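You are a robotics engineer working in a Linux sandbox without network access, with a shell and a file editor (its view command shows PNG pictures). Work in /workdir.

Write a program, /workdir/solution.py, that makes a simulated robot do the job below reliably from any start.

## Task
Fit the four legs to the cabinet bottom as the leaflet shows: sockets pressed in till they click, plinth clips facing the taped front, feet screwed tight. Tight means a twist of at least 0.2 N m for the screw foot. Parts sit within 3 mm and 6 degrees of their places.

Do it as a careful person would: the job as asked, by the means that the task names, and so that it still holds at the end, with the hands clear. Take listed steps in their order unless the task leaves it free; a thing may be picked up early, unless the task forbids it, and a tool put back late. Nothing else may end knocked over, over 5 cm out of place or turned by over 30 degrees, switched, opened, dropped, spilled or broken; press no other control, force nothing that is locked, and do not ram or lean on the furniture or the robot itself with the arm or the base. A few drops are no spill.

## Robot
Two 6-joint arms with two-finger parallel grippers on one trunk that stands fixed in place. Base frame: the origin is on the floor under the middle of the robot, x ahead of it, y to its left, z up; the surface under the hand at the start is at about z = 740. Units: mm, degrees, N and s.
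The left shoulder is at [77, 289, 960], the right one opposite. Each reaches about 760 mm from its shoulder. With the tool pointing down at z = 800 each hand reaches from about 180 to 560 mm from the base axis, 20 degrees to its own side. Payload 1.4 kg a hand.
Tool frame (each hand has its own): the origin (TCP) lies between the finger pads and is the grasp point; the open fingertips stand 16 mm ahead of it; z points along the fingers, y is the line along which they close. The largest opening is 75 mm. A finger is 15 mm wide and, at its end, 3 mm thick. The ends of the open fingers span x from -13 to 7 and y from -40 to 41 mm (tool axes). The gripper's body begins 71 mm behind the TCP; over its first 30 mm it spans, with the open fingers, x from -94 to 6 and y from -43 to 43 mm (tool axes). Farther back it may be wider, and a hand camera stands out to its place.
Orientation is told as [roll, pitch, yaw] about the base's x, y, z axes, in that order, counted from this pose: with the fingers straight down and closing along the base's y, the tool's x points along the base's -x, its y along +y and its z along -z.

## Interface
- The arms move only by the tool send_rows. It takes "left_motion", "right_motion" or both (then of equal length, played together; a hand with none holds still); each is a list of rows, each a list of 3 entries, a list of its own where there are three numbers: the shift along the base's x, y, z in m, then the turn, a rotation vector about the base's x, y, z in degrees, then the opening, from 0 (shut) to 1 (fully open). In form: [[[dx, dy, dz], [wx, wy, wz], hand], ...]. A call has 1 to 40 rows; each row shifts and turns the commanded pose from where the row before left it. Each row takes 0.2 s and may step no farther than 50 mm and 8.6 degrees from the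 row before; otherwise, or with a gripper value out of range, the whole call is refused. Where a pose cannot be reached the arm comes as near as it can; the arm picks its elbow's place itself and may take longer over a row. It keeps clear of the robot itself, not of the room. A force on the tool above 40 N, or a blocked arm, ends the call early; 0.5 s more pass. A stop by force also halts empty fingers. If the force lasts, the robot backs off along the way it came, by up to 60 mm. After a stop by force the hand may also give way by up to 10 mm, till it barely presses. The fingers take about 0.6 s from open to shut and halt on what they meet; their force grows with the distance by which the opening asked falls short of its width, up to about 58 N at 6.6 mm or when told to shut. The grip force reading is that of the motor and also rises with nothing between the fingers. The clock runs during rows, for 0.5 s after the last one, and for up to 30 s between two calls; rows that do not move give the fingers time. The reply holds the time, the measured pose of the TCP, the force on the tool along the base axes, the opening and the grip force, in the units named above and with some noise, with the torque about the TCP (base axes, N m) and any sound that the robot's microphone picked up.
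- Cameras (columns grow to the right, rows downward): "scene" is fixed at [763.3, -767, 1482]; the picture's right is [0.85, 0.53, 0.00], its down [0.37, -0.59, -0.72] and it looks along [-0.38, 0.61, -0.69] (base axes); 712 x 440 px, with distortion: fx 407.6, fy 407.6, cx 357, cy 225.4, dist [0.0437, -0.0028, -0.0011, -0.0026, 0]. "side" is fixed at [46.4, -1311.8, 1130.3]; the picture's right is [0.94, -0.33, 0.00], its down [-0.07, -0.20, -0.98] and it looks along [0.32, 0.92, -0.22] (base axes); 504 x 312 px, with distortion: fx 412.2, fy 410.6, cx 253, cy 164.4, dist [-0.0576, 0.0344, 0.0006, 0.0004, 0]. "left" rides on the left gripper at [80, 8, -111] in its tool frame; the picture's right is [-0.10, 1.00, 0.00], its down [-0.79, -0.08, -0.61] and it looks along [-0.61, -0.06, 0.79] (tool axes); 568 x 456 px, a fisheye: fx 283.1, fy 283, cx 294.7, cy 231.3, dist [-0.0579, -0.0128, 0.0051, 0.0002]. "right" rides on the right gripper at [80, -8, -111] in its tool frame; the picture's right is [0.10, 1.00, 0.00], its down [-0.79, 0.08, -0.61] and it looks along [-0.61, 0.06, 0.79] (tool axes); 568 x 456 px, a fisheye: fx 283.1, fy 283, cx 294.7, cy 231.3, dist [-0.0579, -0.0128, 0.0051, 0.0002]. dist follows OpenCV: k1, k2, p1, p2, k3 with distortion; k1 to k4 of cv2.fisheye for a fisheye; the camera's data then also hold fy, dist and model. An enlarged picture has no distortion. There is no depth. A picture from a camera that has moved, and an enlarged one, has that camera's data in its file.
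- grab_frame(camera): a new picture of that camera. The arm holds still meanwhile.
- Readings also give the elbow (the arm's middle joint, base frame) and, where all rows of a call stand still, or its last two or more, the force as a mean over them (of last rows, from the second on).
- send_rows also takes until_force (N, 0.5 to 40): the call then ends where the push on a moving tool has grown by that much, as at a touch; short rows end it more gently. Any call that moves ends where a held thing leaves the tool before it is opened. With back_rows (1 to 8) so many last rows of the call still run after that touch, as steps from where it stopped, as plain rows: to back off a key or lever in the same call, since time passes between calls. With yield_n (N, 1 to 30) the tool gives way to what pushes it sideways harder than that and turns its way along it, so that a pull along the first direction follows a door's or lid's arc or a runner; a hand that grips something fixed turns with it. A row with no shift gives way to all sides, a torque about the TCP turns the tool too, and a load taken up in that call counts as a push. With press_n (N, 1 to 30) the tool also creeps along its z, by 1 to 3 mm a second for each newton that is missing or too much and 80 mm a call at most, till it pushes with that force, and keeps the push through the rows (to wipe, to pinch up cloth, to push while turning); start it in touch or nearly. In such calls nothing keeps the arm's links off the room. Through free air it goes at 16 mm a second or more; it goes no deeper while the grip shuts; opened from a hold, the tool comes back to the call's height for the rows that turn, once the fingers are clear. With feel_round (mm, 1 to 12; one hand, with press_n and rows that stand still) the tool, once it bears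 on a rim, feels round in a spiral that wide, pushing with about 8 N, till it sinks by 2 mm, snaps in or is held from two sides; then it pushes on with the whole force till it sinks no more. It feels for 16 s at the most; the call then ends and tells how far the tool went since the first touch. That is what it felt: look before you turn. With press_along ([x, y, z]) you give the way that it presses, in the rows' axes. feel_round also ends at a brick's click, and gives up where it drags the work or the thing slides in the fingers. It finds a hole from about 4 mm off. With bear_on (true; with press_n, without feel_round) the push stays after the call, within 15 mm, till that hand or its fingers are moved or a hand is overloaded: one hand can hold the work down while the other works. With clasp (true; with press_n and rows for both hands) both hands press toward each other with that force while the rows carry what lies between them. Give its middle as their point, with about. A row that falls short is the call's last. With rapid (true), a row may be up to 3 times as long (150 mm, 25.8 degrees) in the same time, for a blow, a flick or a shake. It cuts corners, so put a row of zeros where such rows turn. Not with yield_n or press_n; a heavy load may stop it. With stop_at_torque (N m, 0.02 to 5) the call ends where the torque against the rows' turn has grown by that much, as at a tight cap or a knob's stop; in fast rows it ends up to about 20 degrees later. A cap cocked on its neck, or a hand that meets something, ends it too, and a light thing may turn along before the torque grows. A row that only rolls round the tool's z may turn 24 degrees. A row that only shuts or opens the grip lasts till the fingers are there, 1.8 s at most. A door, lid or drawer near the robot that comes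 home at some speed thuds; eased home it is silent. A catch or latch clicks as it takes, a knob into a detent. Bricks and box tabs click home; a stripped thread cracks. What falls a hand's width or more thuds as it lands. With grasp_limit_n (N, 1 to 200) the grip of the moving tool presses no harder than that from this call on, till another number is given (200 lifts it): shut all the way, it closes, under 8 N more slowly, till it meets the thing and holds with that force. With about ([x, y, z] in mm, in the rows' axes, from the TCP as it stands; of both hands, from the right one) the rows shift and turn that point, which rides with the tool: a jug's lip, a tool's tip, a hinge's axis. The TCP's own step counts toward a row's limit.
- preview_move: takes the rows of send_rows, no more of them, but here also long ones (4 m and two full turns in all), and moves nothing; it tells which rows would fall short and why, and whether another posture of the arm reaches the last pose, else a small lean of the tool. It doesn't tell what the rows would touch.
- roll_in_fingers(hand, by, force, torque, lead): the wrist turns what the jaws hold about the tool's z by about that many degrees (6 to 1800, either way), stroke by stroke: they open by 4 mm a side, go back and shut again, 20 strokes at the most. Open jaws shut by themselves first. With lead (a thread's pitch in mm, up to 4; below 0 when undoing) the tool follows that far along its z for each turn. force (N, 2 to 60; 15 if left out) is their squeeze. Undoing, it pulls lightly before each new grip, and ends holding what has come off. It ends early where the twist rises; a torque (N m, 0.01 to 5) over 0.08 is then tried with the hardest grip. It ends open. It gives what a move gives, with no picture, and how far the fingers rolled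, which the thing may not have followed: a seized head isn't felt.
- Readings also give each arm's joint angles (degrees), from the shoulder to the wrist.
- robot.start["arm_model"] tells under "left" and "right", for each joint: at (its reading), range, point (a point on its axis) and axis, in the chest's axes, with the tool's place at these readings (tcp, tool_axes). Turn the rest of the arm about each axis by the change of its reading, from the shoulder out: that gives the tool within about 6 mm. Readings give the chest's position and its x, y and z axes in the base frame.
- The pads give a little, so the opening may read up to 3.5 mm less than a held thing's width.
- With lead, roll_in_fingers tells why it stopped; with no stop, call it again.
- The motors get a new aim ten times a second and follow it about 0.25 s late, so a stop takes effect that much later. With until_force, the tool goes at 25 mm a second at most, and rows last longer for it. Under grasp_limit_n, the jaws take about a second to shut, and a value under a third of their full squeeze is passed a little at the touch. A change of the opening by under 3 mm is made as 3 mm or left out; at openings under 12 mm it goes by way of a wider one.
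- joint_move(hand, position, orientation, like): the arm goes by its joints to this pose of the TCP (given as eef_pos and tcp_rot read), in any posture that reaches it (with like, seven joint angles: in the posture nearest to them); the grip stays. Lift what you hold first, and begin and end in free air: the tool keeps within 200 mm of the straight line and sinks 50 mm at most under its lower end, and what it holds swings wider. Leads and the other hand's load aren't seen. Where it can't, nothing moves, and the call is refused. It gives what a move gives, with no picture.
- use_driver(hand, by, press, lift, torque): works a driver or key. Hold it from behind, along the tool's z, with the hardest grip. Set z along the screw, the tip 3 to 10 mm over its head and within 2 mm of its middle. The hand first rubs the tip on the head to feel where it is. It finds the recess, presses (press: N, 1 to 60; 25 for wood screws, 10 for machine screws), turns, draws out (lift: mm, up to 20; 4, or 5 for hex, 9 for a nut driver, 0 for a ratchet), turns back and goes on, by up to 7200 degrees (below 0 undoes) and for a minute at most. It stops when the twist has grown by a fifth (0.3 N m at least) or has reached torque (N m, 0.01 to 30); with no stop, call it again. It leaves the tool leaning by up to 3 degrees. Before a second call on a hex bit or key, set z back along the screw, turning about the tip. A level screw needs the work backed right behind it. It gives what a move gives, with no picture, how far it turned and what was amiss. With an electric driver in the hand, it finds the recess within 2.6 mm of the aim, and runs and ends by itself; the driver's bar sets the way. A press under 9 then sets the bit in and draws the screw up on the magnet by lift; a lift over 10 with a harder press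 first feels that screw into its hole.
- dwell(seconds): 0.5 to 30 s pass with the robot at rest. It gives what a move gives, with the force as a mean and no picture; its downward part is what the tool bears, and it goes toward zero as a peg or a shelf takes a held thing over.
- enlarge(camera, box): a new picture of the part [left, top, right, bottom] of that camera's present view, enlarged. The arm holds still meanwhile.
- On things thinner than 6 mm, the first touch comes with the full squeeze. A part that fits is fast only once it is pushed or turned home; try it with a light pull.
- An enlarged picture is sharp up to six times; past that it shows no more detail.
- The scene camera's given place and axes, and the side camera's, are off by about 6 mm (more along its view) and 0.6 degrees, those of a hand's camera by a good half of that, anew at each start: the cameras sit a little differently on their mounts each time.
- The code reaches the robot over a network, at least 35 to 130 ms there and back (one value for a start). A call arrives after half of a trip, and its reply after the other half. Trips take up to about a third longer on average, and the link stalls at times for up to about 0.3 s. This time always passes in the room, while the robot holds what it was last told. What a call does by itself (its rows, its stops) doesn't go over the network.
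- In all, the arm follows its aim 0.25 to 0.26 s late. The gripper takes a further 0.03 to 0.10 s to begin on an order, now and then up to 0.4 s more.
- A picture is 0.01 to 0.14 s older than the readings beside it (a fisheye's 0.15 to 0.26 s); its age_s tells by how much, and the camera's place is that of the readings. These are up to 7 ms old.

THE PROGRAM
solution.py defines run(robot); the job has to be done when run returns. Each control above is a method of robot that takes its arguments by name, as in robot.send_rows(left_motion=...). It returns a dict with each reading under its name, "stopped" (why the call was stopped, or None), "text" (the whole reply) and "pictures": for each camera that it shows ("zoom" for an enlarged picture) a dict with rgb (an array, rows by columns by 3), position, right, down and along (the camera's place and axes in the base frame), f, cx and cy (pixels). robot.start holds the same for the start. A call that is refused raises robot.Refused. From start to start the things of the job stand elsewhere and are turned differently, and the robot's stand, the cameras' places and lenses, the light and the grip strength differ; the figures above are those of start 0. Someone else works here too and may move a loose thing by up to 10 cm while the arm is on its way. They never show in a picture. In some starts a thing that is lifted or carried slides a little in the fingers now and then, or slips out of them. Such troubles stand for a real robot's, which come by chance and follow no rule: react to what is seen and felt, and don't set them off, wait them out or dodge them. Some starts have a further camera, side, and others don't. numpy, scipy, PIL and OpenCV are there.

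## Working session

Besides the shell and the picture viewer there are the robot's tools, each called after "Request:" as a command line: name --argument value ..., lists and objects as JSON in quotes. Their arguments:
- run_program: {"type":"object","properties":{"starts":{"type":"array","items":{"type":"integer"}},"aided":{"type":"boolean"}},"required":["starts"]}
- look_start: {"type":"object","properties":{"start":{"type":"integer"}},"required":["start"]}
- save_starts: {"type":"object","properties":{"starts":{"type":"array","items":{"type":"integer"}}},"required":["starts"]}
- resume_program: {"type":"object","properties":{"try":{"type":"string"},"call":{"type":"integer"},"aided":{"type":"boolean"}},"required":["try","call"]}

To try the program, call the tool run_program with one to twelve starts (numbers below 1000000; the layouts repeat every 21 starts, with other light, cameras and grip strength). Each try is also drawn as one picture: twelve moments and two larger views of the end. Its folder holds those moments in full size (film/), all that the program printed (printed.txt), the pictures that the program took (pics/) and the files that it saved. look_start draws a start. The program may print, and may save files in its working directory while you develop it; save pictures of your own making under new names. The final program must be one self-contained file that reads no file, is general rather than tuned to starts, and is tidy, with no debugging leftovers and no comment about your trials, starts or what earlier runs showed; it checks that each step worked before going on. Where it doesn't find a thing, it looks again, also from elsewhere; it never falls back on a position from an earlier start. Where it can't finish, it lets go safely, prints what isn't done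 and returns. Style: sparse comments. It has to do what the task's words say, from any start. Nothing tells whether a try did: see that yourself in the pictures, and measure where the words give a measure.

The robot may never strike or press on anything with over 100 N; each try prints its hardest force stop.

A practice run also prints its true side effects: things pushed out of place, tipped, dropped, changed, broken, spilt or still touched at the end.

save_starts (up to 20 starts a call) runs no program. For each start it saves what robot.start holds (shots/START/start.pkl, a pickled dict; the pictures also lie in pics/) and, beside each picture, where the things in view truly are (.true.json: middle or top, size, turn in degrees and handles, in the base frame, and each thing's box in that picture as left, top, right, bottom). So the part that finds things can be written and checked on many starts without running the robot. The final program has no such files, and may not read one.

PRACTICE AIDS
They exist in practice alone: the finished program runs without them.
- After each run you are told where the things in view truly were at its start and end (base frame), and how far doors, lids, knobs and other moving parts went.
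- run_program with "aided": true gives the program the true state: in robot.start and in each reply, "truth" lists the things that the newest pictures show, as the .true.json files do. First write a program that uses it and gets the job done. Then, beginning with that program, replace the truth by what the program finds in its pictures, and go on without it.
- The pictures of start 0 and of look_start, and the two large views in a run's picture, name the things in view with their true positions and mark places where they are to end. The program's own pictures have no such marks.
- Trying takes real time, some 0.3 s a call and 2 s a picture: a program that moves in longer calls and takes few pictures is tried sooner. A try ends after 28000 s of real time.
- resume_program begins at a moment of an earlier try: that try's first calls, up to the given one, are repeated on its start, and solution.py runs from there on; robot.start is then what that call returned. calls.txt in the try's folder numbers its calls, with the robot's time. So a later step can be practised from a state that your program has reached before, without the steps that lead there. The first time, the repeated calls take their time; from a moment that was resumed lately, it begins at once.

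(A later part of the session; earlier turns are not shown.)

```bash
cd /workdir && cat mk.sh && wc -l src/*.py && cat src/a_base.py src/d_arm.py
```

```text
#!/bin/bash
# mk.sh: clean build; mk.sh 'traced(robot, ...)': traced build
cd /workdir; cat src/[a-z]_*.py > solution.py
if [ -n "$1" ]; then cat src/trace.py >> solution.py; printf 'def run(robot):\n    %s\n' "$1" >> solution.py; fi; python3 -m py_compile solution.py
   113 src/a_base.py
   198 src/b_shapes.py
   252 src/c_vision.py
   445 src/d_arm.py
    35 src/devlog.py
    27 src/e1.py
    25 src/e10.py
    15 src/e11.py
    39 src/e2.py
    39 src/e3.py
    26 src/e4.py
    40 src/e5.py
    61 src/e6.py
    34 src/e7.py
    39 src/e8.py
    45 src/e9.py
   218 src/e_find.py
   379 src/f_plan.py
   685 src/g_job.py
    36 src/kin0.py
   119 src/trace.py
  2870 total
"""Fits four legs to a cabinet bottom: sockets, tubes, plinth clips, then feet.

Both arms are first calibrated by looking at the panel. Parts are found by fitting their
shapes to the hand cameras' pictures; a small planner chooses grasps, and set-downs where a
part has to change hands or be turned. Units: mm and radians; DEG marks degrees.
"""
import itertools

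import cv2
import numpy as np
from scipy.spatial import ConvexHull
from scipy.spatial.transform import Rotation

DEG = np.pi / 180
EX, EY, EZ = np.eye(3)
HANDS = ('left', 'right')
TABLE_Z = 740.0
BOARD_Z = TABLE_Z + 9
PANEL_Z = TABLE_Z + 18
LEGS = [(-92, -104), (92, -104), (-92, 104), (92, 104)]
TOOL_DOWN = np.diag([-1.0, 1.0, -1.0])


class Trouble(Exception):
    """A step did not work out as planned."""


class Lost(Trouble):
    """A part is no longer where it was last known to be."""

    def __init__(self, message, pose):
        super().__init__(message)
        self.pose = pose


# ---------------------------------------------------------------- poses

def norm(v):
    return float(np.linalg.norm(v))


def dot(a, b):
    return (a * b).sum(-1)


def unit(v):
    v = np.asarray(v, float)
    return v / (np.linalg.norm(v, axis=-1, keepdims=True) + 1e-12)


def wrap(angle, period=2 * np.pi):
    return (angle + period / 2) % period - period / 2


def rot(vector):
    return cv2.Rodrigues(np.array(vector, float))[0]


def rotvec(R):
    return Rotation.from_matrix(R).as_rotvec()


def frame(p=(0, 0, 0), R=None):
    M = np.eye(4)
    M[:3, 3] = p
    if R is not None:
        M[:3, :3] = R
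    return M


def turn(axis, angle):
    return frame(R=rot(axis * angle))


def level(x, y, z, yaw=0.0):
    return frame((x, y, z), rot(EZ * yaw))


def inv(M):
    return frame(-M[:3, :3].T @ M[:3, 3], M[:3, :3].T)


def apply(M, points):
    return np.asarray(points, float) @ M[:3, :3].T + M[:3, 3]


def nudge(M, step):
    """M shifted and turned about its own origin, in the outer frame's axes."""
    return frame(M[:3, 3] + step[:3], rot(step[3:]) @ M[:3, :3])


def offset(A, B):
    """The step that nudges A onto B."""
    return np.r_[B[:3, 3] - A[:3, 3], rotvec(B[:3, :3] @ A[:3, :3].T)]


def raised(M, dz):
    return frame(M[:3, 3] + EZ * dz, M[:3, :3])


def yaw_of(M):
    return float(np.arctan2(M[1, 0] - M[0, 1], M[0, 0] + M[1, 1]))


def lean_of(M):
    return float(np.arccos(np.clip(M[2, 2], -1, 1)))


def tool_pose(p, heading, tilt):
    """Fingers down, then leaned by tilt toward the heading, with the camera behind them."""
    return frame(p, rot(EZ * heading) @ rot(-EY * tilt) @ TOOL_DOWN)


# ---------------------------------------------------------------- the arms

FULL_OPENING = 75.0
FINGERS = {side: finger_shape([side]) for side in (-1, 1)}
PALM = palm_shape()
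PANEL = panel_shape()
JOINTS = [0, 1, 3, 4, 5, 6]


class Chain:
    """Kinematics of one arm as its motors tell them."""

    def __init__(self, model, chest):
        self.rest = np.array(model['at'])[JOINTS] * DEG
        self.limits = np.array(model['range'])[JOINTS] * DEG
        self.points = np.array(model['point'])[JOINTS] + chest
        self.axes = unit(np.array(model['axis'])[JOINTS])
        u, _, vt = np.linalg.svd(np.array(model['tool_axes']).T)
        self.tool = frame(np.array(model['tcp']) + chest, u @ vt)
        P, A = self.points, self.axes
        wrist = P[5] + A[5] * ((P[4] - P[5]) @ A[5])
        self.wrist = apply(inv(self.tool), wrist)
        self.base = P[0]
        self.shoulder = (norm((P[1] - P[0])[:2]), P[1][2])
        self.links = (norm(P[2] - P[1]), norm(P[3] - P[2]), norm(wrist - P[3]))
        self.signs, self.zero = np.ones(6), np.zeros(6)
        at_rest = self.solve(self.tool)[0]
        self.signs = np.sign(np.diag(self.solve(np.array([self.forward(self.rest + 0.01 * e) for e in np.eye(6)]))[0] - at_rest))
        self.zero = self.rest - self.signs * at_rest

    def forward(self, q, joints=False):
        M, points, axes = np.eye(4), [], []
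        for p, a, angle in zip(self.points, self.axes, q - self.rest):
            points.append(M[:3, :3] @ p + M[:3, 3])
            axes.append(M[:3, :3] @ a)
            R = rot(a * angle)
            M = M @ frame(p - R @ p, R)
        return (M @ self.tool, np.array(points), np.array(axes)) if joints else M @ self.tool

    def solve(self, M, bend=0.0):
        """Joint angles for a stack of poses, with the elbow bent at least so far, and the reach in mm left unused."""
        x, z = M[..., :3, 0], M[..., :3, 2]
        wrist = M[..., :3, :3] @ self.wrist + M[..., :3, 3]
        d = wrist - self.base
        swing = np.arctan2(d[..., 1], d[..., 0])
        out = np.stack([np.cos(swing), np.sin(swing), 0 * swing], -1)
        across = np.cross(EZ, out)
        pitch = np.arctan2(dot(z, out), z[..., 2]) % (2 * np.pi)
        upper, fore, drop = self.links
        r = dot(d, out) - self.shoulder[0] - drop * np.sin(pitch)
        h = wrist[..., 2] - self.shoulder[1] - drop * np.cos(pitch)
        span = np.hypot(r, h)
        elbow = np.arccos(np.clip((span ** 2 - upper ** 2 - fore ** 2) / (2 * upper * fore), -1, np.cos(bend)))
        lift = np.arctan2(r, h) - np.arctan2(fore * np.sin(elbow), upper + fore * np.cos(elbow))
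        hinge = unit(np.cross(across, z))
        roll = np.arctan2(dot(np.cross(hinge, x), z), dot(hinge, x))
        angles = np.stack([swing, lift, elbow, pitch - lift - elbow, np.arcsin(np.clip(dot(z, across), -1, 1)), roll], -1)
        return self.zero + self.signs * angles, upper + fore - span


class Arm:
    """One arm with its camera. Poses are true ones, through a calibration against the panel."""

    SPREADS = np.r_[30, 30, 8, np.array([1.0, 1.0, 5.0]) * DEG,            # base
                    0.8, 0.8, 0.8, np.full(3, 0.5 * DEG),                  # camera
                    np.array([0.1, 1.5, 1.5, 4, 3, 5]) * DEG,              # joint zeros
                    np.array([0.08, 0.08, 0.5, 0.5]) * DEG,                # sag per N m
                    np.array([0.04, 0.05, 0.05]) * DEG, 1.5, 1.5, 1.5]     # play, link lengths
    PLAY = np.array([0.14, 0.05, 0.05]) * DEG
    STIFFNESS = np.array([80.0, 80, 80, 10, 10, 10])
    FRICTION = np.array([0.13, 0.2, 0.2, 0.24, 0.28, 0.2]) * DEG
    LOADED_FRICTION = np.array([0, 0.4, 0, 0, 0, 0]) * DEG                 # more, with the upper arm level
    LOOSE_JOINTS = [0, 4, 5]
    MARGINS = np.array([3, 3, 3, 2.5, 12, 4]) * DEG
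    MOST_WRIST_TORQUE = 2.4
    MOST_STRETCH = 22.0

    def __init__(self, link, name):
        self.link, self.name = link, name
        self.side = 1 if name == 'left' else -1
        self.chain = Chain(link.reply['arm_model'][name], np.array(link.reply['chest position']))
        self.camera = inv(self.reading()) @ camera_pose(link.reply['pictures'][name])
        self.forget()
        self.q = self.aim = self.command = self.chain.solve(self.reading())[0]
        self.heading, self.play = np.zeros(6), np.zeros(3)
        self.rows, self.trail = [], []
        self.opening = FULL_OPENING
        self.load = self.grasp = None

    def forget(self):
        self.errors, self.sights, self.gain = np.zeros(len(self.SPREADS)), [], np.ones(3)
        self.stretch = self.MOST_STRETCH

    def reading(self):
        reply = self.link.reply
        R = Rotation.from_euler('xyz', reply[self.name + '_tcp_rot'], degrees=True).as_matrix()
        return frame(reply[self.name + '_eef_pos'], R @ TOOL_DOWN)

    def width(self):
        return self.link.reply[self.name + '_gripper_width']

    def twist(self):
        """The torque with which the work resists a clockwise turn."""
        return self.link.reply[self.name + '_ft_torque'][2]

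    def track(self, q):
        self.play = self.play_after(q)
        self.q = q

    def play_after(self, q):
        return np.clip(self.play + (q - self.q)[self.LOOSE_JOINTS] / self.PLAY, -1, 1)

    def true_camera(self, reading, play, errors=None):
        e = self.errors if errors is None else errors
        q = self.chain.solve(reading)[0]
        M, P, A = self.chain.forward(q, True)
        weights = np.array([14, 10, 8, 9]) / 1000
        centres = np.array([(P[1] + P[2]) / 2, (P[2] + P[3]) / 2, (P[3] + P[4]) / 2, apply(M, (-30, 0, -110))])
        moments = [A[j] @ np.cross(weights[j - 1:] @ (centres[j - 1:] - P[j]), -EZ) for j in range(1, 5)]
        q = q + e[12:18]
        q[1:5] += e[18:22] * (moments - np.array([10, 5, 0, 0]))
        q[self.LOOSE_JOINTS] += (e[22:25] - self.PLAY) * play
        stretch = frame(e[25:28] @ unit(P[2:5] - P[1:4]))
        C = stretch @ self.chain.forward(q) @ inv(M) @ reading @ self.camera @ frame(e[6:9], rot(e[9:12]))
        return self.base_error(e) @ C

    @staticmethod
    def base_error(e):
        middle = np.array([450, 0, PANEL_Z])
        return frame(middle + e[:3], rot(e[3:6])) @ frame(-middle)

    def pose(self):
        return self.true_camera(self.reading(), self.play) @ inv(self.camera)

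    def reading_for(self, M, play=None):
        """What the motors have to read for the tool to be truly at M."""
        reading = self.chain.forward(self.joints_for(M)[0])
        for _ in range(3):
            now = self.play_after(self.chain.solve(reading)[0]) if play is None else play
            reading = nudge(reading, offset(self.true_camera(reading, now) @ inv(self.camera), M))
        return reading

    def joints_for(self, M):
        """Joint readings for a stack of true poses, and how far in mm each is from the arm's limits."""
        e = self.errors
        flange = inv(self.base_error(e)) @ M @ self.camera @ inv(self.camera @ frame(e[6:9], rot(e[9:12])))
        q, spare = self.chain.solve(flange, 15 * DEG)
        q = q - e[12:18]
        return q, np.minimum(self.room(q, spare), self.room(*self.chain.solve(frame(EX * self.stretch) @ flange)))

    def room(self, q, spare):
        angles = np.minimum(q - self.chain.limits[:, 0], self.chain.limits[:, 1] - q) - self.MARGINS
        return np.minimum(spare - 6, 2 * angles.min(-1) / DEG)

    def find_stretch(self):
        """The joints' errors cost as much reach as they shift the tool in a middling posture."""
        q = self.chain.solve(tool_pose(self.chain.base * (1, 1, 0) + (350, 0, 900), 0, 0))[0]
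        self.stretch = offset(self.chain.forward(q + self.errors[12:18]), self.chain.forward(q))[0]

    def pose_at(self, q):
        e = self.errors
        return (self.base_error(e) @ self.chain.forward(q + e[12:18]) @ self.camera @ frame(e[6:9], rot(e[9:12]))
                @ inv(self.camera))

    def within_reach(self, M):
        """M, drawn toward the shoulder if the arm can't get there."""
        inward = unit((self.chain.base - M[:3, 3]) * (1, 1, 0))
        q, room = self.joints_for(np.array([frame(inward * d) @ M for d in range(0, 61, 2)]))
        return M if room[0] > -2 else self.pose_at(q[np.argmax(room > -2)])

    def held(self):
        """The load's pose in tool axes."""
        return self.camera @ self.load.pose

    def carrying(self, pose):
        """The tool's pose that brings the load to this one."""
        return pose @ inv(self.held())

    def misfit(self):
        return np.median([norm(offset(self.true_camera(reading, play), C)[:3]) for reading, play, C, _ in self.sights])

    def calibrate(self, view, information):
        """Takes in where the camera truly was for this view."""
        spread = np.linalg.inv(information) + np.linalg.inv(slack(0.25, 0.25, 0.05, 0.05))
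        self.sights.append((view.reading, view.play, view.pose, np.linalg.cholesky(np.linalg.inv(spread)).T))

        def misses(x):
            return np.concatenate([L @ offset(self.true_camera(reading, play, x * self.SPREADS), C)
                                   for reading, play, C, L in self.sights])

        x = self.errors / self.SPREADS
        for _ in range(2):
            r = misses(x)
            J = np.array([misses(x + 1e-3 * e) - r for e in np.eye(len(x))]).T * 1e3
            weight = np.ones(len(r))
            for _ in range(4):
                step = -np.linalg.solve(J.T @ (weight[:, None] * J) + np.eye(len(x)), J.T @ (weight * r) + x)
                weight = np.repeat(1 / (1 + ((r + J @ step).reshape(-1, 6) ** 2).mean(1) / 9), 6)
            x = x + step
        self.errors = x * self.SPREADS

    def find_fingers(self, views):
        """Corrects the camera's place on the hand from how the open fingers show."""
        hand = Body(finger_shape((-1, 1), FULL_OPENING), inv(self.camera))
        for view in views:
            view.riders = [hand, Body(PALM, hand.pose)]
        fit(views, [hand], {hand: slack(6, 8, 0.05, 0.05)}, reach=8)
        self.camera = inv(hand.pose)
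        for view in views:
            view.riders = self.riders()

    def riders(self):
        back = inv(self.camera)
        bodies = [Body(FINGERS[side], back @ frame((0, side * self.width() / 2, 0))) for side in (-1, 1)]
        return bodies + [Body(PALM, back)] + ([self.load] if self.load else [])

    def look(self, points=None, margin=10):
        """A new view: the whole picture, or the part with these points enlarged."""
        pose = self.true_camera(self.reading(), self.play)
        if points is None:
            picture = self.link.call('grab_frame', camera=self.name)['pictures'][self.name]
        else:
            whole = self.link.whole[self.name]
            uv = whole.pixels(apply(inv(pose), points))
            half = min(max(np.ptp(uv, axis=0).max() / 2 + margin, 48), 150)
            middle = np.clip((uv.min(0) + uv.max(0)) / 2, half, whole.size - half - 1)
            corners = np.rint(np.r_[middle - half, middle + half]).astype(int)
            picture = self.link.call('enlarge', camera=self.name, box=corners.tolist())['pictures']['zoom']
        view = View(picture, pose, self.gain, self.riders())
        view.reading, view.play = self.reading(), self.play
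        return view

    def queue(self, commands, wait=0):
        """Adds rows that command these joint angles, then rows that stand still. Nothing moves before send."""
        steps = []
        for q in commands:
            q = np.clip(q, *self.chain.limits.T)
            step = offset(self.chain.forward(self.command), self.chain.forward(q))
            count = int(max(norm(step[:3]) / 48, norm(step[3:]) / (8.4 * DEG))) + 1
            steps += [step / count] * count
            self.command = q
            self.trail.append(q)
        self.rows += [[(step[:3] / 1000).tolist(), (step[3:] / DEG).tolist(), self.opening / FULL_OPENING]
                      for step in steps + [np.zeros(6)] * wait]
        return self

    def send(self, wait=1, free=True, **options):
        """Plays the queued rows and tells whether they were stopped; free means that they end touching nothing."""
        rows, trail, stopped = self.queue([], wait).rows, self.trail, None
        self.rows, self.trail = [], []
        while rows and not stopped:
            stopped = self.link.call('send_rows', **{self.name + '_motion': rows[:40]}, **options)['stopped']
            rows = rows[40:]
        self.aim = self.chain.solve(self.reading())[0]
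        if len(trail) > 2:
            self.track(self.aim - (trail[-1] - trail[-3]))
        self.track(self.aim)
        if stopped:
            self.heading = np.zeros(6)
        if stopped or free:
            self.command = self.q + self.lag()
        if self.load and self.width() < self.grasp.width - 12:
            pose, self.load = self.pose() @ self.held(), None
            raise Lost('it slipped out of the fingers', pose)
        if stopped and free:
            raise Trouble(stopped)
        return bool(stopped)

    def lag(self):
        """How far friction keeps each joint behind its command."""
        return self.heading * (self.FRICTION + self.LOADED_FRICTION * abs(np.sin(self.aim[1])))

    def follow(self, path, force=None, point=None, twist=0.0):
        """Queues these joint readings, leading each joint by its friction and by what a force and a twist take."""
        for q in path:
            self.heading, self.aim = np.clip(self.heading + (q - self.aim) / (0.08 * DEG), -1, 1), q
            self.queue([q + self.lag() + (0 if force is None else self.lead(q, force, point, twist))])
        return self

    def sweep(self, path):
        """Queues a smooth move through a list of joint readings."""
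        path = np.array([self.aim, *path])
        dense = np.vstack([np.linspace(a, b, 3, endpoint=False) for a, b in zip(path, path[1:])] + [path[-1:]])
        poses = [self.chain.forward(q) for q in dense]
        gaps = [offset(a, b) for a, b in zip(poses, poses[1:])]
        length = np.r_[0, np.cumsum([max(norm(g[:3]) / 42, norm(g[3:]) / (7.6 * DEG), 1e-6) for g in gaps])]
        count = int(length[-1] + 2.6)
        speed = np.minimum(1, np.minimum(np.arange(count) + 1, count - np.arange(count)) / 2.5)
        marks = np.cumsum(speed) / speed.sum() * length[-1]
        return self.follow(np.array([np.interp(marks, length, column) for column in dense.T]).T)

    def glide(self, M, speed=12.0):
        """Queues a straight move of the tool to M, at about speed mm a row."""
        here = self.pose_at(self.aim)
        for goal in [M] if self.joints_for(M)[1] > -2 else [nudge(here, offset(here, M) / 2), M]:
            start = self.chain.forward(self.aim)
            step = offset(start, self.reading_for(self.within_reach(goal)))
            count = int(max(norm(step[:3]) / speed, norm(step[3:]) / (5 * DEG))) + 1
            self.follow(self.chain.solve(np.array([nudge(start, step * (i + 1) / count) for i in range(count)]))[0])
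        return self

    def jacobian(self, q, point):
        """How a point of the tool moves, and the tool turns, with each joint."""
        M, P, A = self.chain.forward(q, True)
        return np.c_[np.cross(A, apply(M, point) - P), A].T

    def settle(self, M, point=(0, 0, 0), within=0.8, tries=4):
        """Corrects until this point of the tool is where M has it."""
        for _ in range(tries):
            now = self.pose()
            miss, twist = apply(M, point) - apply(now, point), offset(now, M)[3:]
            straight = norm(twist) < 0.8 * DEG
            if norm(miss[:2]) < within and abs(miss[2]) < 1.5 and straight:
                return
            J = self.jacobian(self.q, point)
            step = np.r_[np.linalg.solve(J[:3, :3], miss), 0, 0, 0] if straight else np.linalg.solve(J, np.r_[miss, twist])
            step[abs(step) * np.linalg.norm(J[:3] + 100 * J[3:], axis=0) < 0.25] = 0
            self.follow([self.q + step * min(1, 3 * DEG / (abs(step).max() + 1e-9))]).send(2)

    def lead(self, q, force, point, twist=0.0):
        """How far the joints must be led for this point of the tool to push with a force (N) and a twist (N m).

        Where that would be too much for the wrist, the push is slanted toward the fingers' line.
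        """
        J = self.jacobian(q, point)
        lever, force = J[:3, 3] / 1000, np.array(force, float)
        excess = lever @ force - np.clip(lever @ force, -self.MOST_WRIST_TORQUE, self.MOST_WRIST_TORQUE)
        force[:2] -= excess * lever[:2] / (lever[:2] @ lever[:2] + 1e-9)
        return J.T @ np.r_[force / 1000, 0, 0, twist] / self.STIFFNESS

    def bear(self, force, point=(0, 0, 0), twist=0.0, rows=3):
        """Queues a push from where the tool stands."""
        goal = self.aim + self.lag() + self.lead(self.aim, force, point, twist)
        return self.queue(np.linspace(self.command, goal, rows + 1)[1:])

    def relax(self):
        self.heading = np.zeros(6)
        return self.bear((0, 0, 0), rows=1 + int(abs(self.command - self.aim).max() / (3 * DEG)))

    def grip(self, width):
        self.opening = width
        return self.queue([], 2)


class Link:
    """The robot, with its newest readings and the sounds heard."""

    def __init__(self, robot):
        self.robot, self.reply, self.heard = robot, robot.start, ''
        self.whole = {name: View(robot.start['pictures'][name], np.eye(4)) for name in HANDS}

    def call(self, name, **arguments):
        try:
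            reply = getattr(self.robot, name)(**arguments)
        except self.robot.Refused as refusal:
            raise Trouble(f'{name} was refused: {refusal}') from refusal
        if 'left_eef_pos' in reply:
            self.reply = reply
        self.heard += str(reply.get('heard') or '')
        return reply


# ---------------------------------------------------------------- the panel

def white_gain(rgb):
    white = np.median(rgb.reshape(-1, 3), 0) + 1e-3
    return white[1] / white


def plan_view(view, colour, points, bodies=()):
    """How well the colour fits at each of a grid of points; nan where it can't be seen."""
    uv, seen = view.project(points)
    values = view.likeness(view.colours(uv), colour)
    seen &= view.colours(uv).max(-1) > 6
    seen[seen] = ~view.hidden(points[seen], bodies, grow=2)
    return np.where(seen, values, np.nan)


def find_panel(view, near=(450, 0), within=220):
    """The panel's rough pose: a white rectangle with yellow tape along one short side."""
    cell = 5.0
    xs, ys = np.arange(100, 900, cell), np.arange(-450, 450, cell)
    grid = np.stack([*np.meshgrid(xs, ys), np.full((len(ys), len(xs)), PANEL_Z)], -1)
    yellow = np.nan_to_num(plan_view(view, 'yellow', grid)).astype(np.float32)
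    white = np.nan_to_num(plan_view(view, 'white', grid) + yellow - 0.5).astype(np.float32)
    patch = np.stack(np.meshgrid(*[np.arange(-48, 49) * cell] * 2), -1)
    best, allowed = (0, None), np.hypot(xs - near[0], ys[:, None] - near[1]) < within
    for yaw, size in itertools.product(np.arange(0, 360, 4) * DEG, (0.92, 1.0, 1.08)):
        x, y = np.moveaxis(patch @ rot(EZ * yaw)[:2, :2] / size, -1, 0)
        out = np.maximum(abs(x) - 132, abs(y) - 150)
        outline = (out < 0) * (0.3 + 0.7 * (out > -25)) - 1.0 * ((out > 3) & (out < 25))
        tape = 3.0 * ((abs(x) < 55) & (abs(y + 132) < 18))
        score = allowed * (cv2.filter2D(white, -1, np.float32(outline)) + cv2.filter2D(yellow, -1, np.float32(tape)))
        row, column = np.unravel_index(score.argmax(), score.shape)
        if score[row, column] > best[0]:
            best = (score[row, column], level(xs[column], ys[row], PANEL_Z, yaw))
    if best[1] is None:
        raise Trouble('the panel does not show')
    return best[1]


def sight_panel(view, panel, others=(), rough=False):
    """Corrects the view's pose from the panel's edges; returns the share found and the information."""
    start, best = view.pose, (0, view.pose, None)
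    for reach in ((40, 20, 60) if rough else (0, 15, 40)):
        view.pose = start
        if reach:
            fit([view], [panel], {view: slack(12, 12, 4, 4)}, others, reach, 2.5)
        information = fit([view], [panel], {view: slack(15, 15, 5, 5)}, others, 6)
        share = rate([view], panel, others)[0]
        if share > best[0]:
            best = (share, view.pose, information[view])
        if best[0] > 0.8:
            break
    view.pose = best[1]
    return best[0], best[2]


def panel_poses(arm, panel, count, clear):
    """Postures, as unlike each other as may be, from which the camera sees most of the panel."""
    rng = np.random.default_rng(0)
    middle = panel.pose[:3, 3]
    marks = apply(panel.pose, PANEL.points[::6])
    probe, options = arm.link.whole[arm.name], []
    probe.riders = arm.riders()
    for _ in range(1500):
        p = middle + rng.uniform((-220, -160, 130), (80, 160, 210)) + EY * arm.side * 70
        M = tool_pose(p, rng.uniform(-130, 130) * DEG, rng.uniform(-25, 55) * DEG) @ turn(EX, rng.uniform(-12, 12) * DEG)
        q, room = arm.joints_for(M)
        probe.pose = M @ arm.camera
        if room < 8 or probe.pose[2, 3] < PANEL_Z + 150 or p[0] < 300 or arm.side * p[1] < -40 or not clear(M):
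            continue
        uv, seen = probe.project(marks)
        if (seen & (uv[:, 1] > 15) & ~probe.hidden(marks, ())).mean() > 0.7:
            options.append(q)
    chosen = [arm.q]
    while options and len(chosen) <= count:
        gaps = np.linalg.norm((np.array(options)[:, None] - chosen) * (0.7, 1, 1, 1, 1, 0.6), axis=2).min(1)
        chosen.append(options.pop(int(gaps.argmax())))
    tour = [chosen.pop(0)]
    while chosen:
        tour.append(chosen.pop(int(np.argmin([abs(q - tour[-1]).max() for q in chosen]))))
    return tour[1:]
```

```bash
cd /workdir && cat src/f_plan.py
```

```text
# ---------------------------------------------------------------- grasps and plans

FINGER_POINTS = np.array([(x, y, z + 1.1) for z, edge, *faces in FINGER_SECTIONS[1:] for y in faces
                          for x in np.linspace(edge, 6, int((6 - edge) / 24) + 2)])
BODY_POINTS = np.array([*itertools.product(np.linspace(-98, 9, 5), np.linspace(-47, 47, 5), (-60,)),
                        *itertools.product((-98, -45, 9), (-47, 0, 47), (-90,)),
                        *itertools.product((15, 40, 62), (-16, 16), (-108,)),
                        *((x, y, z) for x, z in ((70, -120), (90, -102), (106, -124), (85, -139)) for y in (-23, 0, 23)),
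                        *(circle(34, -170, 6) - 44 * EX)])
EYE = np.array([80.0, 0, -111])
HOVER = 45.0
NEVER = 1e6
STEP_COST = 10.0


def hand_points(opening):
    """Points on the outside of the hand, in tool axes."""
    finger = FINGER_POINTS + EY * opening / 2
    return np.vstack([finger, finger * (1, -1, 1), BODY_POINTS])


class Grasp:
    """The tool's pose in a part's frame; only a final grasp leaves the part free to be fitted."""

    def __init__(self, pose, width, opening, final=True, cost=0.0):
        self.pose, self.width, self.opening, self.final, self.cost = pose, width, opening, final, cost
        self.points = apply(pose, hand_points(opening))

    def moved(self, pose):
        return Grasp(pose, self.width, self.opening, self.final, self.cost)


def hold(point, heading, tilt, pad=(-3, 0, 0)):
    """The tool's pose that lays this spot of the pads beside a point of the part."""
    return tool_pose(point, heading * DEG, tilt * DEG) @ frame(-np.array(pad, float))


def tip_depth(tilt):
    """How far the fingertips reach under the point they hold."""
    points = apply(hold((0, 0, 0), 0, tilt), FINGER_POINTS)
    return -points[abs(points[:, 0]) < 40, 2].min()


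def all_grasps(kind):
    """For round parts only one line of closing is listed, as they may be taken at any spin."""
    upright, steep = np.arange(-50, 61, 5), np.r_[-140:-55:5, 60:141:5]
    grasps = []

    def add(width, opening, headings, tilts, point, final=True, cost=0.0, **options):
        for heading, tilt in itertools.product(headings, tilts):
            where = point(tilt) if callable(point) else point
            grasps.append(Grasp(hold(where, heading, tilt, **options), width, opening, final, cost))

    if kind is SOCKET:
        add(38.1, 56, range(30, 360, 60), np.r_[-50:101:5], lambda tilt: (0, 0, 7 + tip_depth(tilt)))
        add(38.1, 56, range(30, 360, 60), np.r_[37:91:3], (0, 0, 22), cost=1.0, pad=(-1, 0, 7))
        add(52, 68, (90, 270), range(-180, 180, 10), (0, 0, 3), False, 2)
        add(66, 75, (0, 180), range(-180, 180, 10), (0, 0, 3), False, 4)
    elif kind is TUBE:
        # The hexagon has to show in the camera.
        add(32, 56, [0], upright[upright >= 10], (0, 0, 62))
        add(32, 56, [0], upright[upright < 10], (0, 0, 62), cost=2)
        add(32, 56, [0], np.r_[35:66:5], (0, 0, 60), cost=0.3, pad=(-1, 0, 5))
        add(32, 56, [0], np.r_[-55:-30:5], (0, 0, 60), cost=2, pad=(-1, 0, 5))
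        add(32, 56, [0], steep, (0, 0, 46), False, 0.5, pad=(-1, 0, 5))
    elif kind is CLIP:
        add(41.4, 60, (70, 90, 110, 250, 270, 290), upright, lambda tilt: (0, 0, 4 + tip_depth(tilt)))
        add(52.6, 70, (0, 180), upright, lambda tilt: (0, -5.6, 4 + tip_depth(tilt)), cost=1.5)
        add(41.4, 60, (90, 270), steep, (0, 0, 10), False, 1)
        add(52.6, 70, (0, 180), steep, (0, -5.6, 10), False, 2)
    else:
        add(57.2, 75, [0], upright, (0, 0, 41))
        add(57.2, 75, [0], steep, (0, 0, 39), False, 0.5)
        add(37.4, 60, [0], np.r_[-180:-119:10, 120:171:10], (0, 0, 8), False, 1)

    def clear(grasp):
        inside = apply(inv(grasp.pose), kind.filling)
        fingers = min(FINGERS[side].distance(inside - EY * side * grasp.width / 2).min() for side in (-1, 1))
        return fingers > -0.5 and PALM.distance(inside).min() > 4

    return [grasp for grasp in grasps if clear(grasp)]


def all_pushes(side):
    """Ways to turn a fitted clip with the shut fingertips, clear of the foot and in plain sight.

    They bear on this side's wing of the plate, at its end or from behind, or on the other wing's face.
    """
    hand, foot = finger_shape((-1, 1)), frame(EZ * (SEAT_Z[FOOT] - SEAT_Z[CLIP]))
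    tips = hand.filling(2)
    tips = tips[tips[:, 2] > -20]
    leg = [circle(r, z, 24) for r, z in ((21, 0), (21, 20), (16, 35), (18.7, 55), (18.7, 70), (28.6, 88), (28.6, 99))]
    leg = np.vstack([*leg, box(-2, 2, -32, -28, 0, 20)])
    marks = CLIP.shape.points[CLIP.shape.points[:, 1] < -15]
    contacts = [((side * 23, -30.5, 8), -side * EX, 0), ((side * 19, -27, 8), -EY, 2), ((-side * 17, -33, 8), EY, 2)]
    pushes = []
    tilts = np.r_[-40:41:10, 45:61:5]
    for (spot, way, cost), heading, tilt, roll in itertools.product(contacts, range(0, 360, 10), tilts, range(-28, 29, 14)):
        M = tool_pose(spot, heading * DEG, tilt * DEG) @ turn(EX, roll * DEG) @ frame(-11 * EZ)
        P = apply(M, tips) - spot
        M[:3, 3] -= way * (P @ way)[(abs(P @ np.cross(EZ, way)) < 3) & (P[:, 2] < 12)].max()
        inside, eye = apply(inv(M), leg), apply(M, EYE)
        if min(hand.distance(inside).min(), PALM.distance(inside).min() - 3) > 4:
            hidden = FOOT.shape.hides(apply(inv(foot), eye), apply(inv(foot), marks), 2)
            hidden |= hand.hides(EYE, apply(inv(M), marks))
            hidden |= TUBE.shape.hides(eye + 25 * EZ, marks + 25 * EZ)
            pushes.append(Grasp(M, 0, 0, cost=cost + 10 * hidden.mean()))
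    return pushes


SEAT_Z = {SOCKET: 0.0, TUBE: 4.0, CLIP: 27.5, FOOT: 82.0}
GRASPS = {kind: all_grasps(kind) for kind in KINDS}
PUSH_GAP = 9 * DEG
ENTRY = {SOCKET: 10.0, TUBE: 23.5, CLIP: 72.5, FOOT: 18.0}      # heights over the seat at the first touch
FIRST_TWIST = 40 * DEG


def is_round(kind):
    return kind in (TUBE, FOOT)


def seats(kind, leg, panel):
    """The poses in which a part is fitted at a leg."""
    count = kind.fold or 24
    return np.array([panel.pose @ level(*leg, SEAT_Z[kind], 2 * np.pi * i / count) for i in range(count)])


class Bench:
    """What is known of the things on the table."""

    def __init__(self):
        self.panel = self.leaflet = None
        self.loose, self.fitted = [], {}

    def parts(self, *but):
        return [part for part in [*self.loose, *self.fitted.values()] if part not in but]

    def bodies(self, *but):
        return [self.panel] + self.parts(*but)

    def missing(self, kind):
        return kind.count - sum(part.kind is kind for part in self.parts())

    def whereabouts(self, kind):
        """Where a part of this kind is likeliest to lie."""
        return next((part for part in self.loose if part.kind is kind), self.panel).pose

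    def on_panel(self):
        return [part for part in self.parts() if (abs(apply(inv(self.panel.pose), part.middle())[:2]) < (132, 150)).all()]

    def move_panel(self, pose):
        """Takes what is on the panel along, and tells how far its corners go."""
        change, corners = pose @ inv(self.panel.pose), apply(self.panel.pose, PANEL.corners)
        for body in [*self.on_panel(), self.panel]:
            body.pose = change @ body.pose
        return np.linalg.norm(apply(change, corners) - corners, axis=1).max()

    def seat_of(self, part, leg):
        """Of the poses that a part may have at this leg, the one nearest to its own."""
        return min(seats(part.kind, leg, self.panel), key=lambda seat: norm(seat[:3, :3] - part.pose[:3, :3]))

    def miss(self, part, leg):
        """How far a part is from its seat: sideways, upward, in lean and in yaw."""
        step = offset(self.seat_of(part, leg), part.pose)
        return np.array([norm(step[:2]), step[2], lean_of(part.pose) / DEG, abs(step[5]) / DEG])

    def mishaps(self, part, leg):
        """Poses in which a part may have stayed on its way down a leg."""
        seat, kind = self.seat_of(part, leg), part.kind
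        spins = [turn(EZ, spin * DEG) for spin in range(0, 360, 45)]
        poses = [raised(seat, ENTRY[kind] * height) @ spin for height in (0, 0.5, 1) for spin in spins[:8 if kind is CLIP else 1]]
        if kind is FOOT:
            poses += [raised(seat, 14) @ spin @ turn(EX, lean * DEG) for spin in spins for lean in (20, 40)]
        return poses

    def away_from(self, pose):
        """The parts that aren't on the upright line through this pose."""
        return [part for part in self.parts() if norm(part.pose[:2, 3] - pose[:2, 3]) > 10]


class Relief:
    """A height map of what stands on the table, grown sideways by a margin."""

    CELL = 3.0
    ORIGIN = np.array([-60.0, -810.0])
    GRID = np.stack(np.meshgrid(np.arange(-60, 960, CELL), np.arange(-810, 810, CELL), indexing='ij'), -1).astype(np.float32)

    def __init__(self, bench, parts, margin=5, ground=None, floor=PANEL_Z + 1):
        x, y = np.moveaxis(self.GRID, -1, 0)
        heights = np.full(x.shape, floor, np.float32)
        if ground is not None:
            heights[np.hypot(x - ground[0], y - ground[1]) < 80] = min(ground[2], floor)
        if bench.panel and floor < PANEL_Z + 2:
            across, along = self.local(bench.panel.pose)
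            heights[(abs(across) < 132) & (abs(along) < 150)] = PANEL_Z
        if bench.leaflet is not None:
            ahead, aside = self.local(bench.leaflet)
            heights = np.where(abs(aside) < 216, np.maximum(heights, np.minimum(TABLE_Z + 1.8 * (ahead + 6), 1010)), heights)
        # The robot's beam and shoulders.
        heights[x < 175] = 880
        heights[np.hypot(x - 60, abs(y) - 300) < 70] = 1300
        for part in parts:
            points = apply(part.pose, np.r_[part.kind.filling, part.shape.points])
            np.maximum.at(heights, self.cells(points), points[:, 2])
        size = 2 * round(margin / self.CELL) + 1
        self.heights = cv2.dilate(np.float32(heights), cv2.getStructuringElement(cv2.MORPH_ELLIPSE, (size, size)))

    def local(self, pose):
        x, y = self.GRID[:, 0, 0, None] - pose[0, 3], self.GRID[0, :, 1] - pose[1, 3]
        return x * pose[0, 0] + y * pose[1, 0], x * pose[0, 1] + y * pose[1, 1]

    def cells(self, points):
        index = np.rint((points[..., :2] - self.ORIGIN) / self.CELL).astype(int)
        return index[..., 0].clip(0, self.GRID.shape[0] - 1), index[..., 1].clip(0, self.GRID.shape[1] - 1)

    def clearance(self, points):
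        """How high the lowest of each set of points is over what lies under it."""
        return (points[..., 2] - self.heights[self.cells(points)]).min(-1)


def grasp_costs(arm, poses, grasps, relief, rise=15):
    """The cost of each grasp at each pose of a part, with the hand coming straight down; NEVER where it can't be."""
    costs = np.full((len(poses), len(grasps)), NEVER, np.float32)
    holds, points = np.array([grasp.pose for grasp in grasps]), np.array([grasp.points for grasp in grasps], np.float32)
    batch = 12000 // len(grasps) + 1
    for first in range(0, len(poses), batch):
        tools = poses[first:first + batch, None] @ holds
        rows, columns = np.nonzero((tools[..., 2, 2] < -0.45) & (abs(tools[..., 2, 1]) < 0.5))
        tools = tools[rows, columns]
        room = np.minimum(arm.joints_for(tools)[1], arm.joints_for(frame(EZ * rise) @ tools)[1])
        rows, columns, tools, room = (each[room > 0] for each in (rows + first, columns, tools, room))
        M = np.float32(poses[rows])
        gap = relief.clearance(points[columns] @ M[:, :3, :3].transpose(0, 2, 1) + M[:, None, :3, 3])
        lean, roll = np.arccos(-tools[:, 2, 2].clip(-1, 1)), abs(tools[:, 2, 1])
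        cost = 40 / (room + 8) + 4 / (gap.clip(0, 12) + 0.5) + 1.5 * lean ** 2 + 3 * roll
        costs[rows, columns] = np.where(gap > 1.5, cost, NEVER)
    return costs


def spun(kind, pose, grasps):
    """Every way to take a part at this pose, each with the number of the listed grasp that it is a turned copy of."""
    if not is_round(kind):
        return list(enumerate(grasps))
    first = np.arctan2(pose[2, 1], pose[2, 0]) if abs(pose[2, 2]) < 0.95 else 0.0
    return [(i, grasp.moved(turn(EZ, first + spin) @ grasp.pose))
            for spin in np.arange(0, 360, 15) * DEG for i, grasp in enumerate(grasps)]


class Planner:
    """Finds the cheapest way to bring a part of one kind to a leg, by way of set-downs on the panel if need be.

    As a last resort a part is set down in the attitude of one of the given poses, and left to settle.
    """

    def __init__(self, arms, bench, kind, attitudes=()):
        self.arms, self.bench, self.panel, self.kind = arms, bench, bench.panel, kind
        self.grasps = GRASPS[kind]
        self.rests = [(rest, True) for rest in kind.rests[kind is SOCKET:2 if kind is TUBE else None]]
        self.rests += [(kind.resting(pose[:3, :3]), False) for pose in attitudes if not is_round(kind)]
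        self.relief = self.stations = self.groups = self.steady = self.table = None
        self.onwards = {}

    def at_seat(self, arm, leg, grasps):
        """The cost of fitting with each grasp, and the seat that it takes."""
        kind, poses = self.kind, seats(self.kind, leg, self.panel)
        relief = Relief(self.bench, self.bench.away_from(poses[0]))
        costs = grasp_costs(arm, poses, grasps, relief, ENTRY[kind] + 12)
        if kind is FOOT:
            costs = np.maximum(costs, grasp_costs(arm, poses @ turn(EZ, -FIRST_TWIST), grasps, relief, ENTRY[kind]))
        if kind is SOCKET:
            costs += 6 * (1 + (poses[:, None] @ np.array([grasp.pose for grasp in grasps]))[..., 2, 2])
        return costs.min(0) + [0 if grasp.final else NEVER for grasp in grasps], poses[costs.argmin(0)]

    def lay_out(self):
        """Lists the free places on the panel with every way to rest there, and what each grasp costs at each."""
        self.relief, stations, groups, steadies = Relief(self.bench, self.bench.parts()), [], [], []
        around = Relief(self.bench, self.bench.parts(), 14)
        for place in itertools.product((-90, -45, 0, 45, 90), (-105, -52, 0, 52, 105)):
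            holes = np.linalg.norm(np.array(LEGS) - place, axis=1).min()
            for rest, steady in self.rests:
                upright = abs(rest[2, 2]) > 0.99
                spins = np.arange(0, 360, 15 if upright and is_round(self.kind) else 360 if self.kind is CLIP else 180) * DEG
                for yaw in [0.0] if is_round(self.kind) and upright else np.arange(0, 360, 15) * DEG:
                    pose = self.panel.pose @ level(*place, 0, yaw) @ rest
                    points = apply(pose, self.kind.filling[::5])
                    if holes > 40 and around.heights[around.cells(points)].max() < PANEL_Z + 2:
                        groups += [len(stations)] * len(spins)
                        steadies += [steady] * len(spins)
                        stations += [pose @ turn(EZ, spin) for spin in spins]
        self.stations, self.groups = np.array(stations).reshape(-1, 4, 4), np.array(groups, int)
        self.steady = np.array(steadies, bool)
        own = np.array([grasp.cost for grasp in self.grasps])
        self.table = {arm: grasp_costs(arm, self.stations, self.grasps, self.relief) + own for arm in self.arms}

    def onward(self, leg):
        """What the rest of the way costs from each station, and from each grasp by way of a station."""
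        if leg in self.onwards:
            return self.onwards[leg]
        if self.table is None:
            self.lay_out()
        copies = spun(self.kind, np.eye(4), self.grasps)
        held = {arm: np.full(len(self.grasps), NEVER) for arm in self.arms}
        for arm in self.arms:
            np.minimum.at(held[arm], [i for i, _ in copies], self.at_seat(arm, leg, [grasp for _, grasp in copies])[0])
        for _ in range(4):
            costs = np.min([(self.table[arm] + held[arm]).min(1) for arm in self.arms], 0)
            best = np.full(len(costs), NEVER)
            np.minimum.at(best, self.groups, costs)
            rest = best[self.groups] + STEP_COST + 3 * (abs(self.stations[:, 2, 2]) < 0.7) + 25 * ~self.steady
            by_station = {arm: (self.table[arm] + rest[:, None]).min(0, initial=NEVER) for arm in self.arms}
            held = {arm: np.minimum(held[arm], by_station[arm]) for arm in self.arms}
        self.onwards[leg] = rest, by_station
        return rest, by_station

    def ways(self, part, leg, obstacles):
        """(cost, arm, grasp) for each way to pick the part up for this leg."""
        copies = spun(self.kind, part.pose, self.grasps)
        relief = Relief(self.bench, obstacles, ground=(*part.middle()[:2], part.corners()[:, 2].min()))
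        options = []
        for arm in self.arms:
            costs = grasp_costs(arm, part.pose[None], [grasp for _, grasp in copies], relief)[0]
            usable = [(cost + grasp.cost, i, grasp) for cost, (i, grasp) in zip(costs, copies) if cost < NEVER]
            if usable:
                direct = self.at_seat(arm, leg, [grasp for *_, grasp in usable])[0]
                options += [(arm, *each, fitting) for each, fitting in zip(usable, direct)]
        if options and min(cost + fitting for _, cost, _, _, fitting in options) > 1.2 * STEP_COST:
            by_station = self.onward(leg)[1]
            options = [(arm, cost, i, grasp, min(fitting, by_station[arm][i])) for arm, cost, i, grasp, fitting in options]
        return [(cost + rest, arm, grasp) for arm, cost, _, grasp, rest in options if cost + rest < NEVER]

    def destination(self, arm, grasp, leg):
        """Where to put a held part: (its pose there, whether that is the seat, whether it will stay so), or None."""
        (direct,), (seat,) = self.at_seat(arm, leg, [grasp])
        if direct < STEP_COST:
            return seat, True, True
        rest = self.onward(leg)[0]
        spin = np.arctan2(-grasp.pose[0, 1], grasp.pose[1, 1]) if is_round(self.kind) else 0.0
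        poses = self.stations @ turn(EZ, -spin)
        costs = grasp_costs(arm, poses, [grasp], self.relief)[:, 0] + rest
        if min(direct, costs.min(initial=NEVER)) >= NEVER:
            return None
        if direct <= costs.min(initial=NEVER):
            return seat, True, True
        return poses[costs.argmin()], False, self.steady[costs.argmin()]

    def stroke(self, seat, preferred):
        """How to turn a foot far in one go: (arm, grasp, first yaw, last yaw), the yaws counted from the seat's."""
        step = 5 * DEG
        poses = np.array([raised(seat, -4) @ turn(EZ, step * i) for i in range(72)])
        grasps = [grasp for grasp in self.grasps if grasp.final]
        relief, options = Relief(self.bench, self.bench.away_from(seat), 9), []
        leans = np.array([1 + grasp.pose[2, 2] for grasp in grasps])
        for arm in self.arms:
            costs = grasp_costs(arm, poses, grasps, relief, 30)
            for most, bonus in ((3.5, 10), (NEVER, 0)):
                runs = np.zeros(len(grasps))
                for i in range(144):
                    runs = (runs + 1) * (costs[i % 72] < most)
                    merits = np.minimum(runs, 40) + bonus + 4 * (arm is preferred) - 8 * leans
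                    j = np.where(runs > 4, merits, -NEVER).argmax()
                    if runs[j] > 4:
                        options.append((merits[j], arm, grasps[j], step * i, step * (i - min(runs[j], 46) + 2)))
        if not options:
            raise Trouble('no room to turn the foot')
        return max(options, key=lambda option: option[0])[1:]


    def pushes(self, clip, leg, side):
        """(cost, arm, push, the same drawn back and outward) for each way to turn a clip from this side."""
        pushes = all_pushes(side)
        outward = [frame(12 * unit(apply(push.pose, (-15, 0, -20)) * (1, 1, 0))) for push in pushes]
        starts = [push.moved(turn(EZ, side * PUSH_GAP) @ out @ push.pose) for push, out in zip(pushes, outward)]
        poses = np.array([clip.pose, self.bench.seat_of(clip, leg)])
        whole, others = Relief(self.bench, self.bench.parts()), Relief(self.bench, self.bench.away_from(clip.pose))
        options = []
        for arm in self.arms:
            costs = grasp_costs(arm, poses, pushes, others).max(0) + grasp_costs(arm, poses[:1], starts, whole, 30)[0]
            options += [(cost + push.cost, arm, push, start) for cost, push, start in zip(costs, pushes, starts) if cost < NEVER]
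        return options
```

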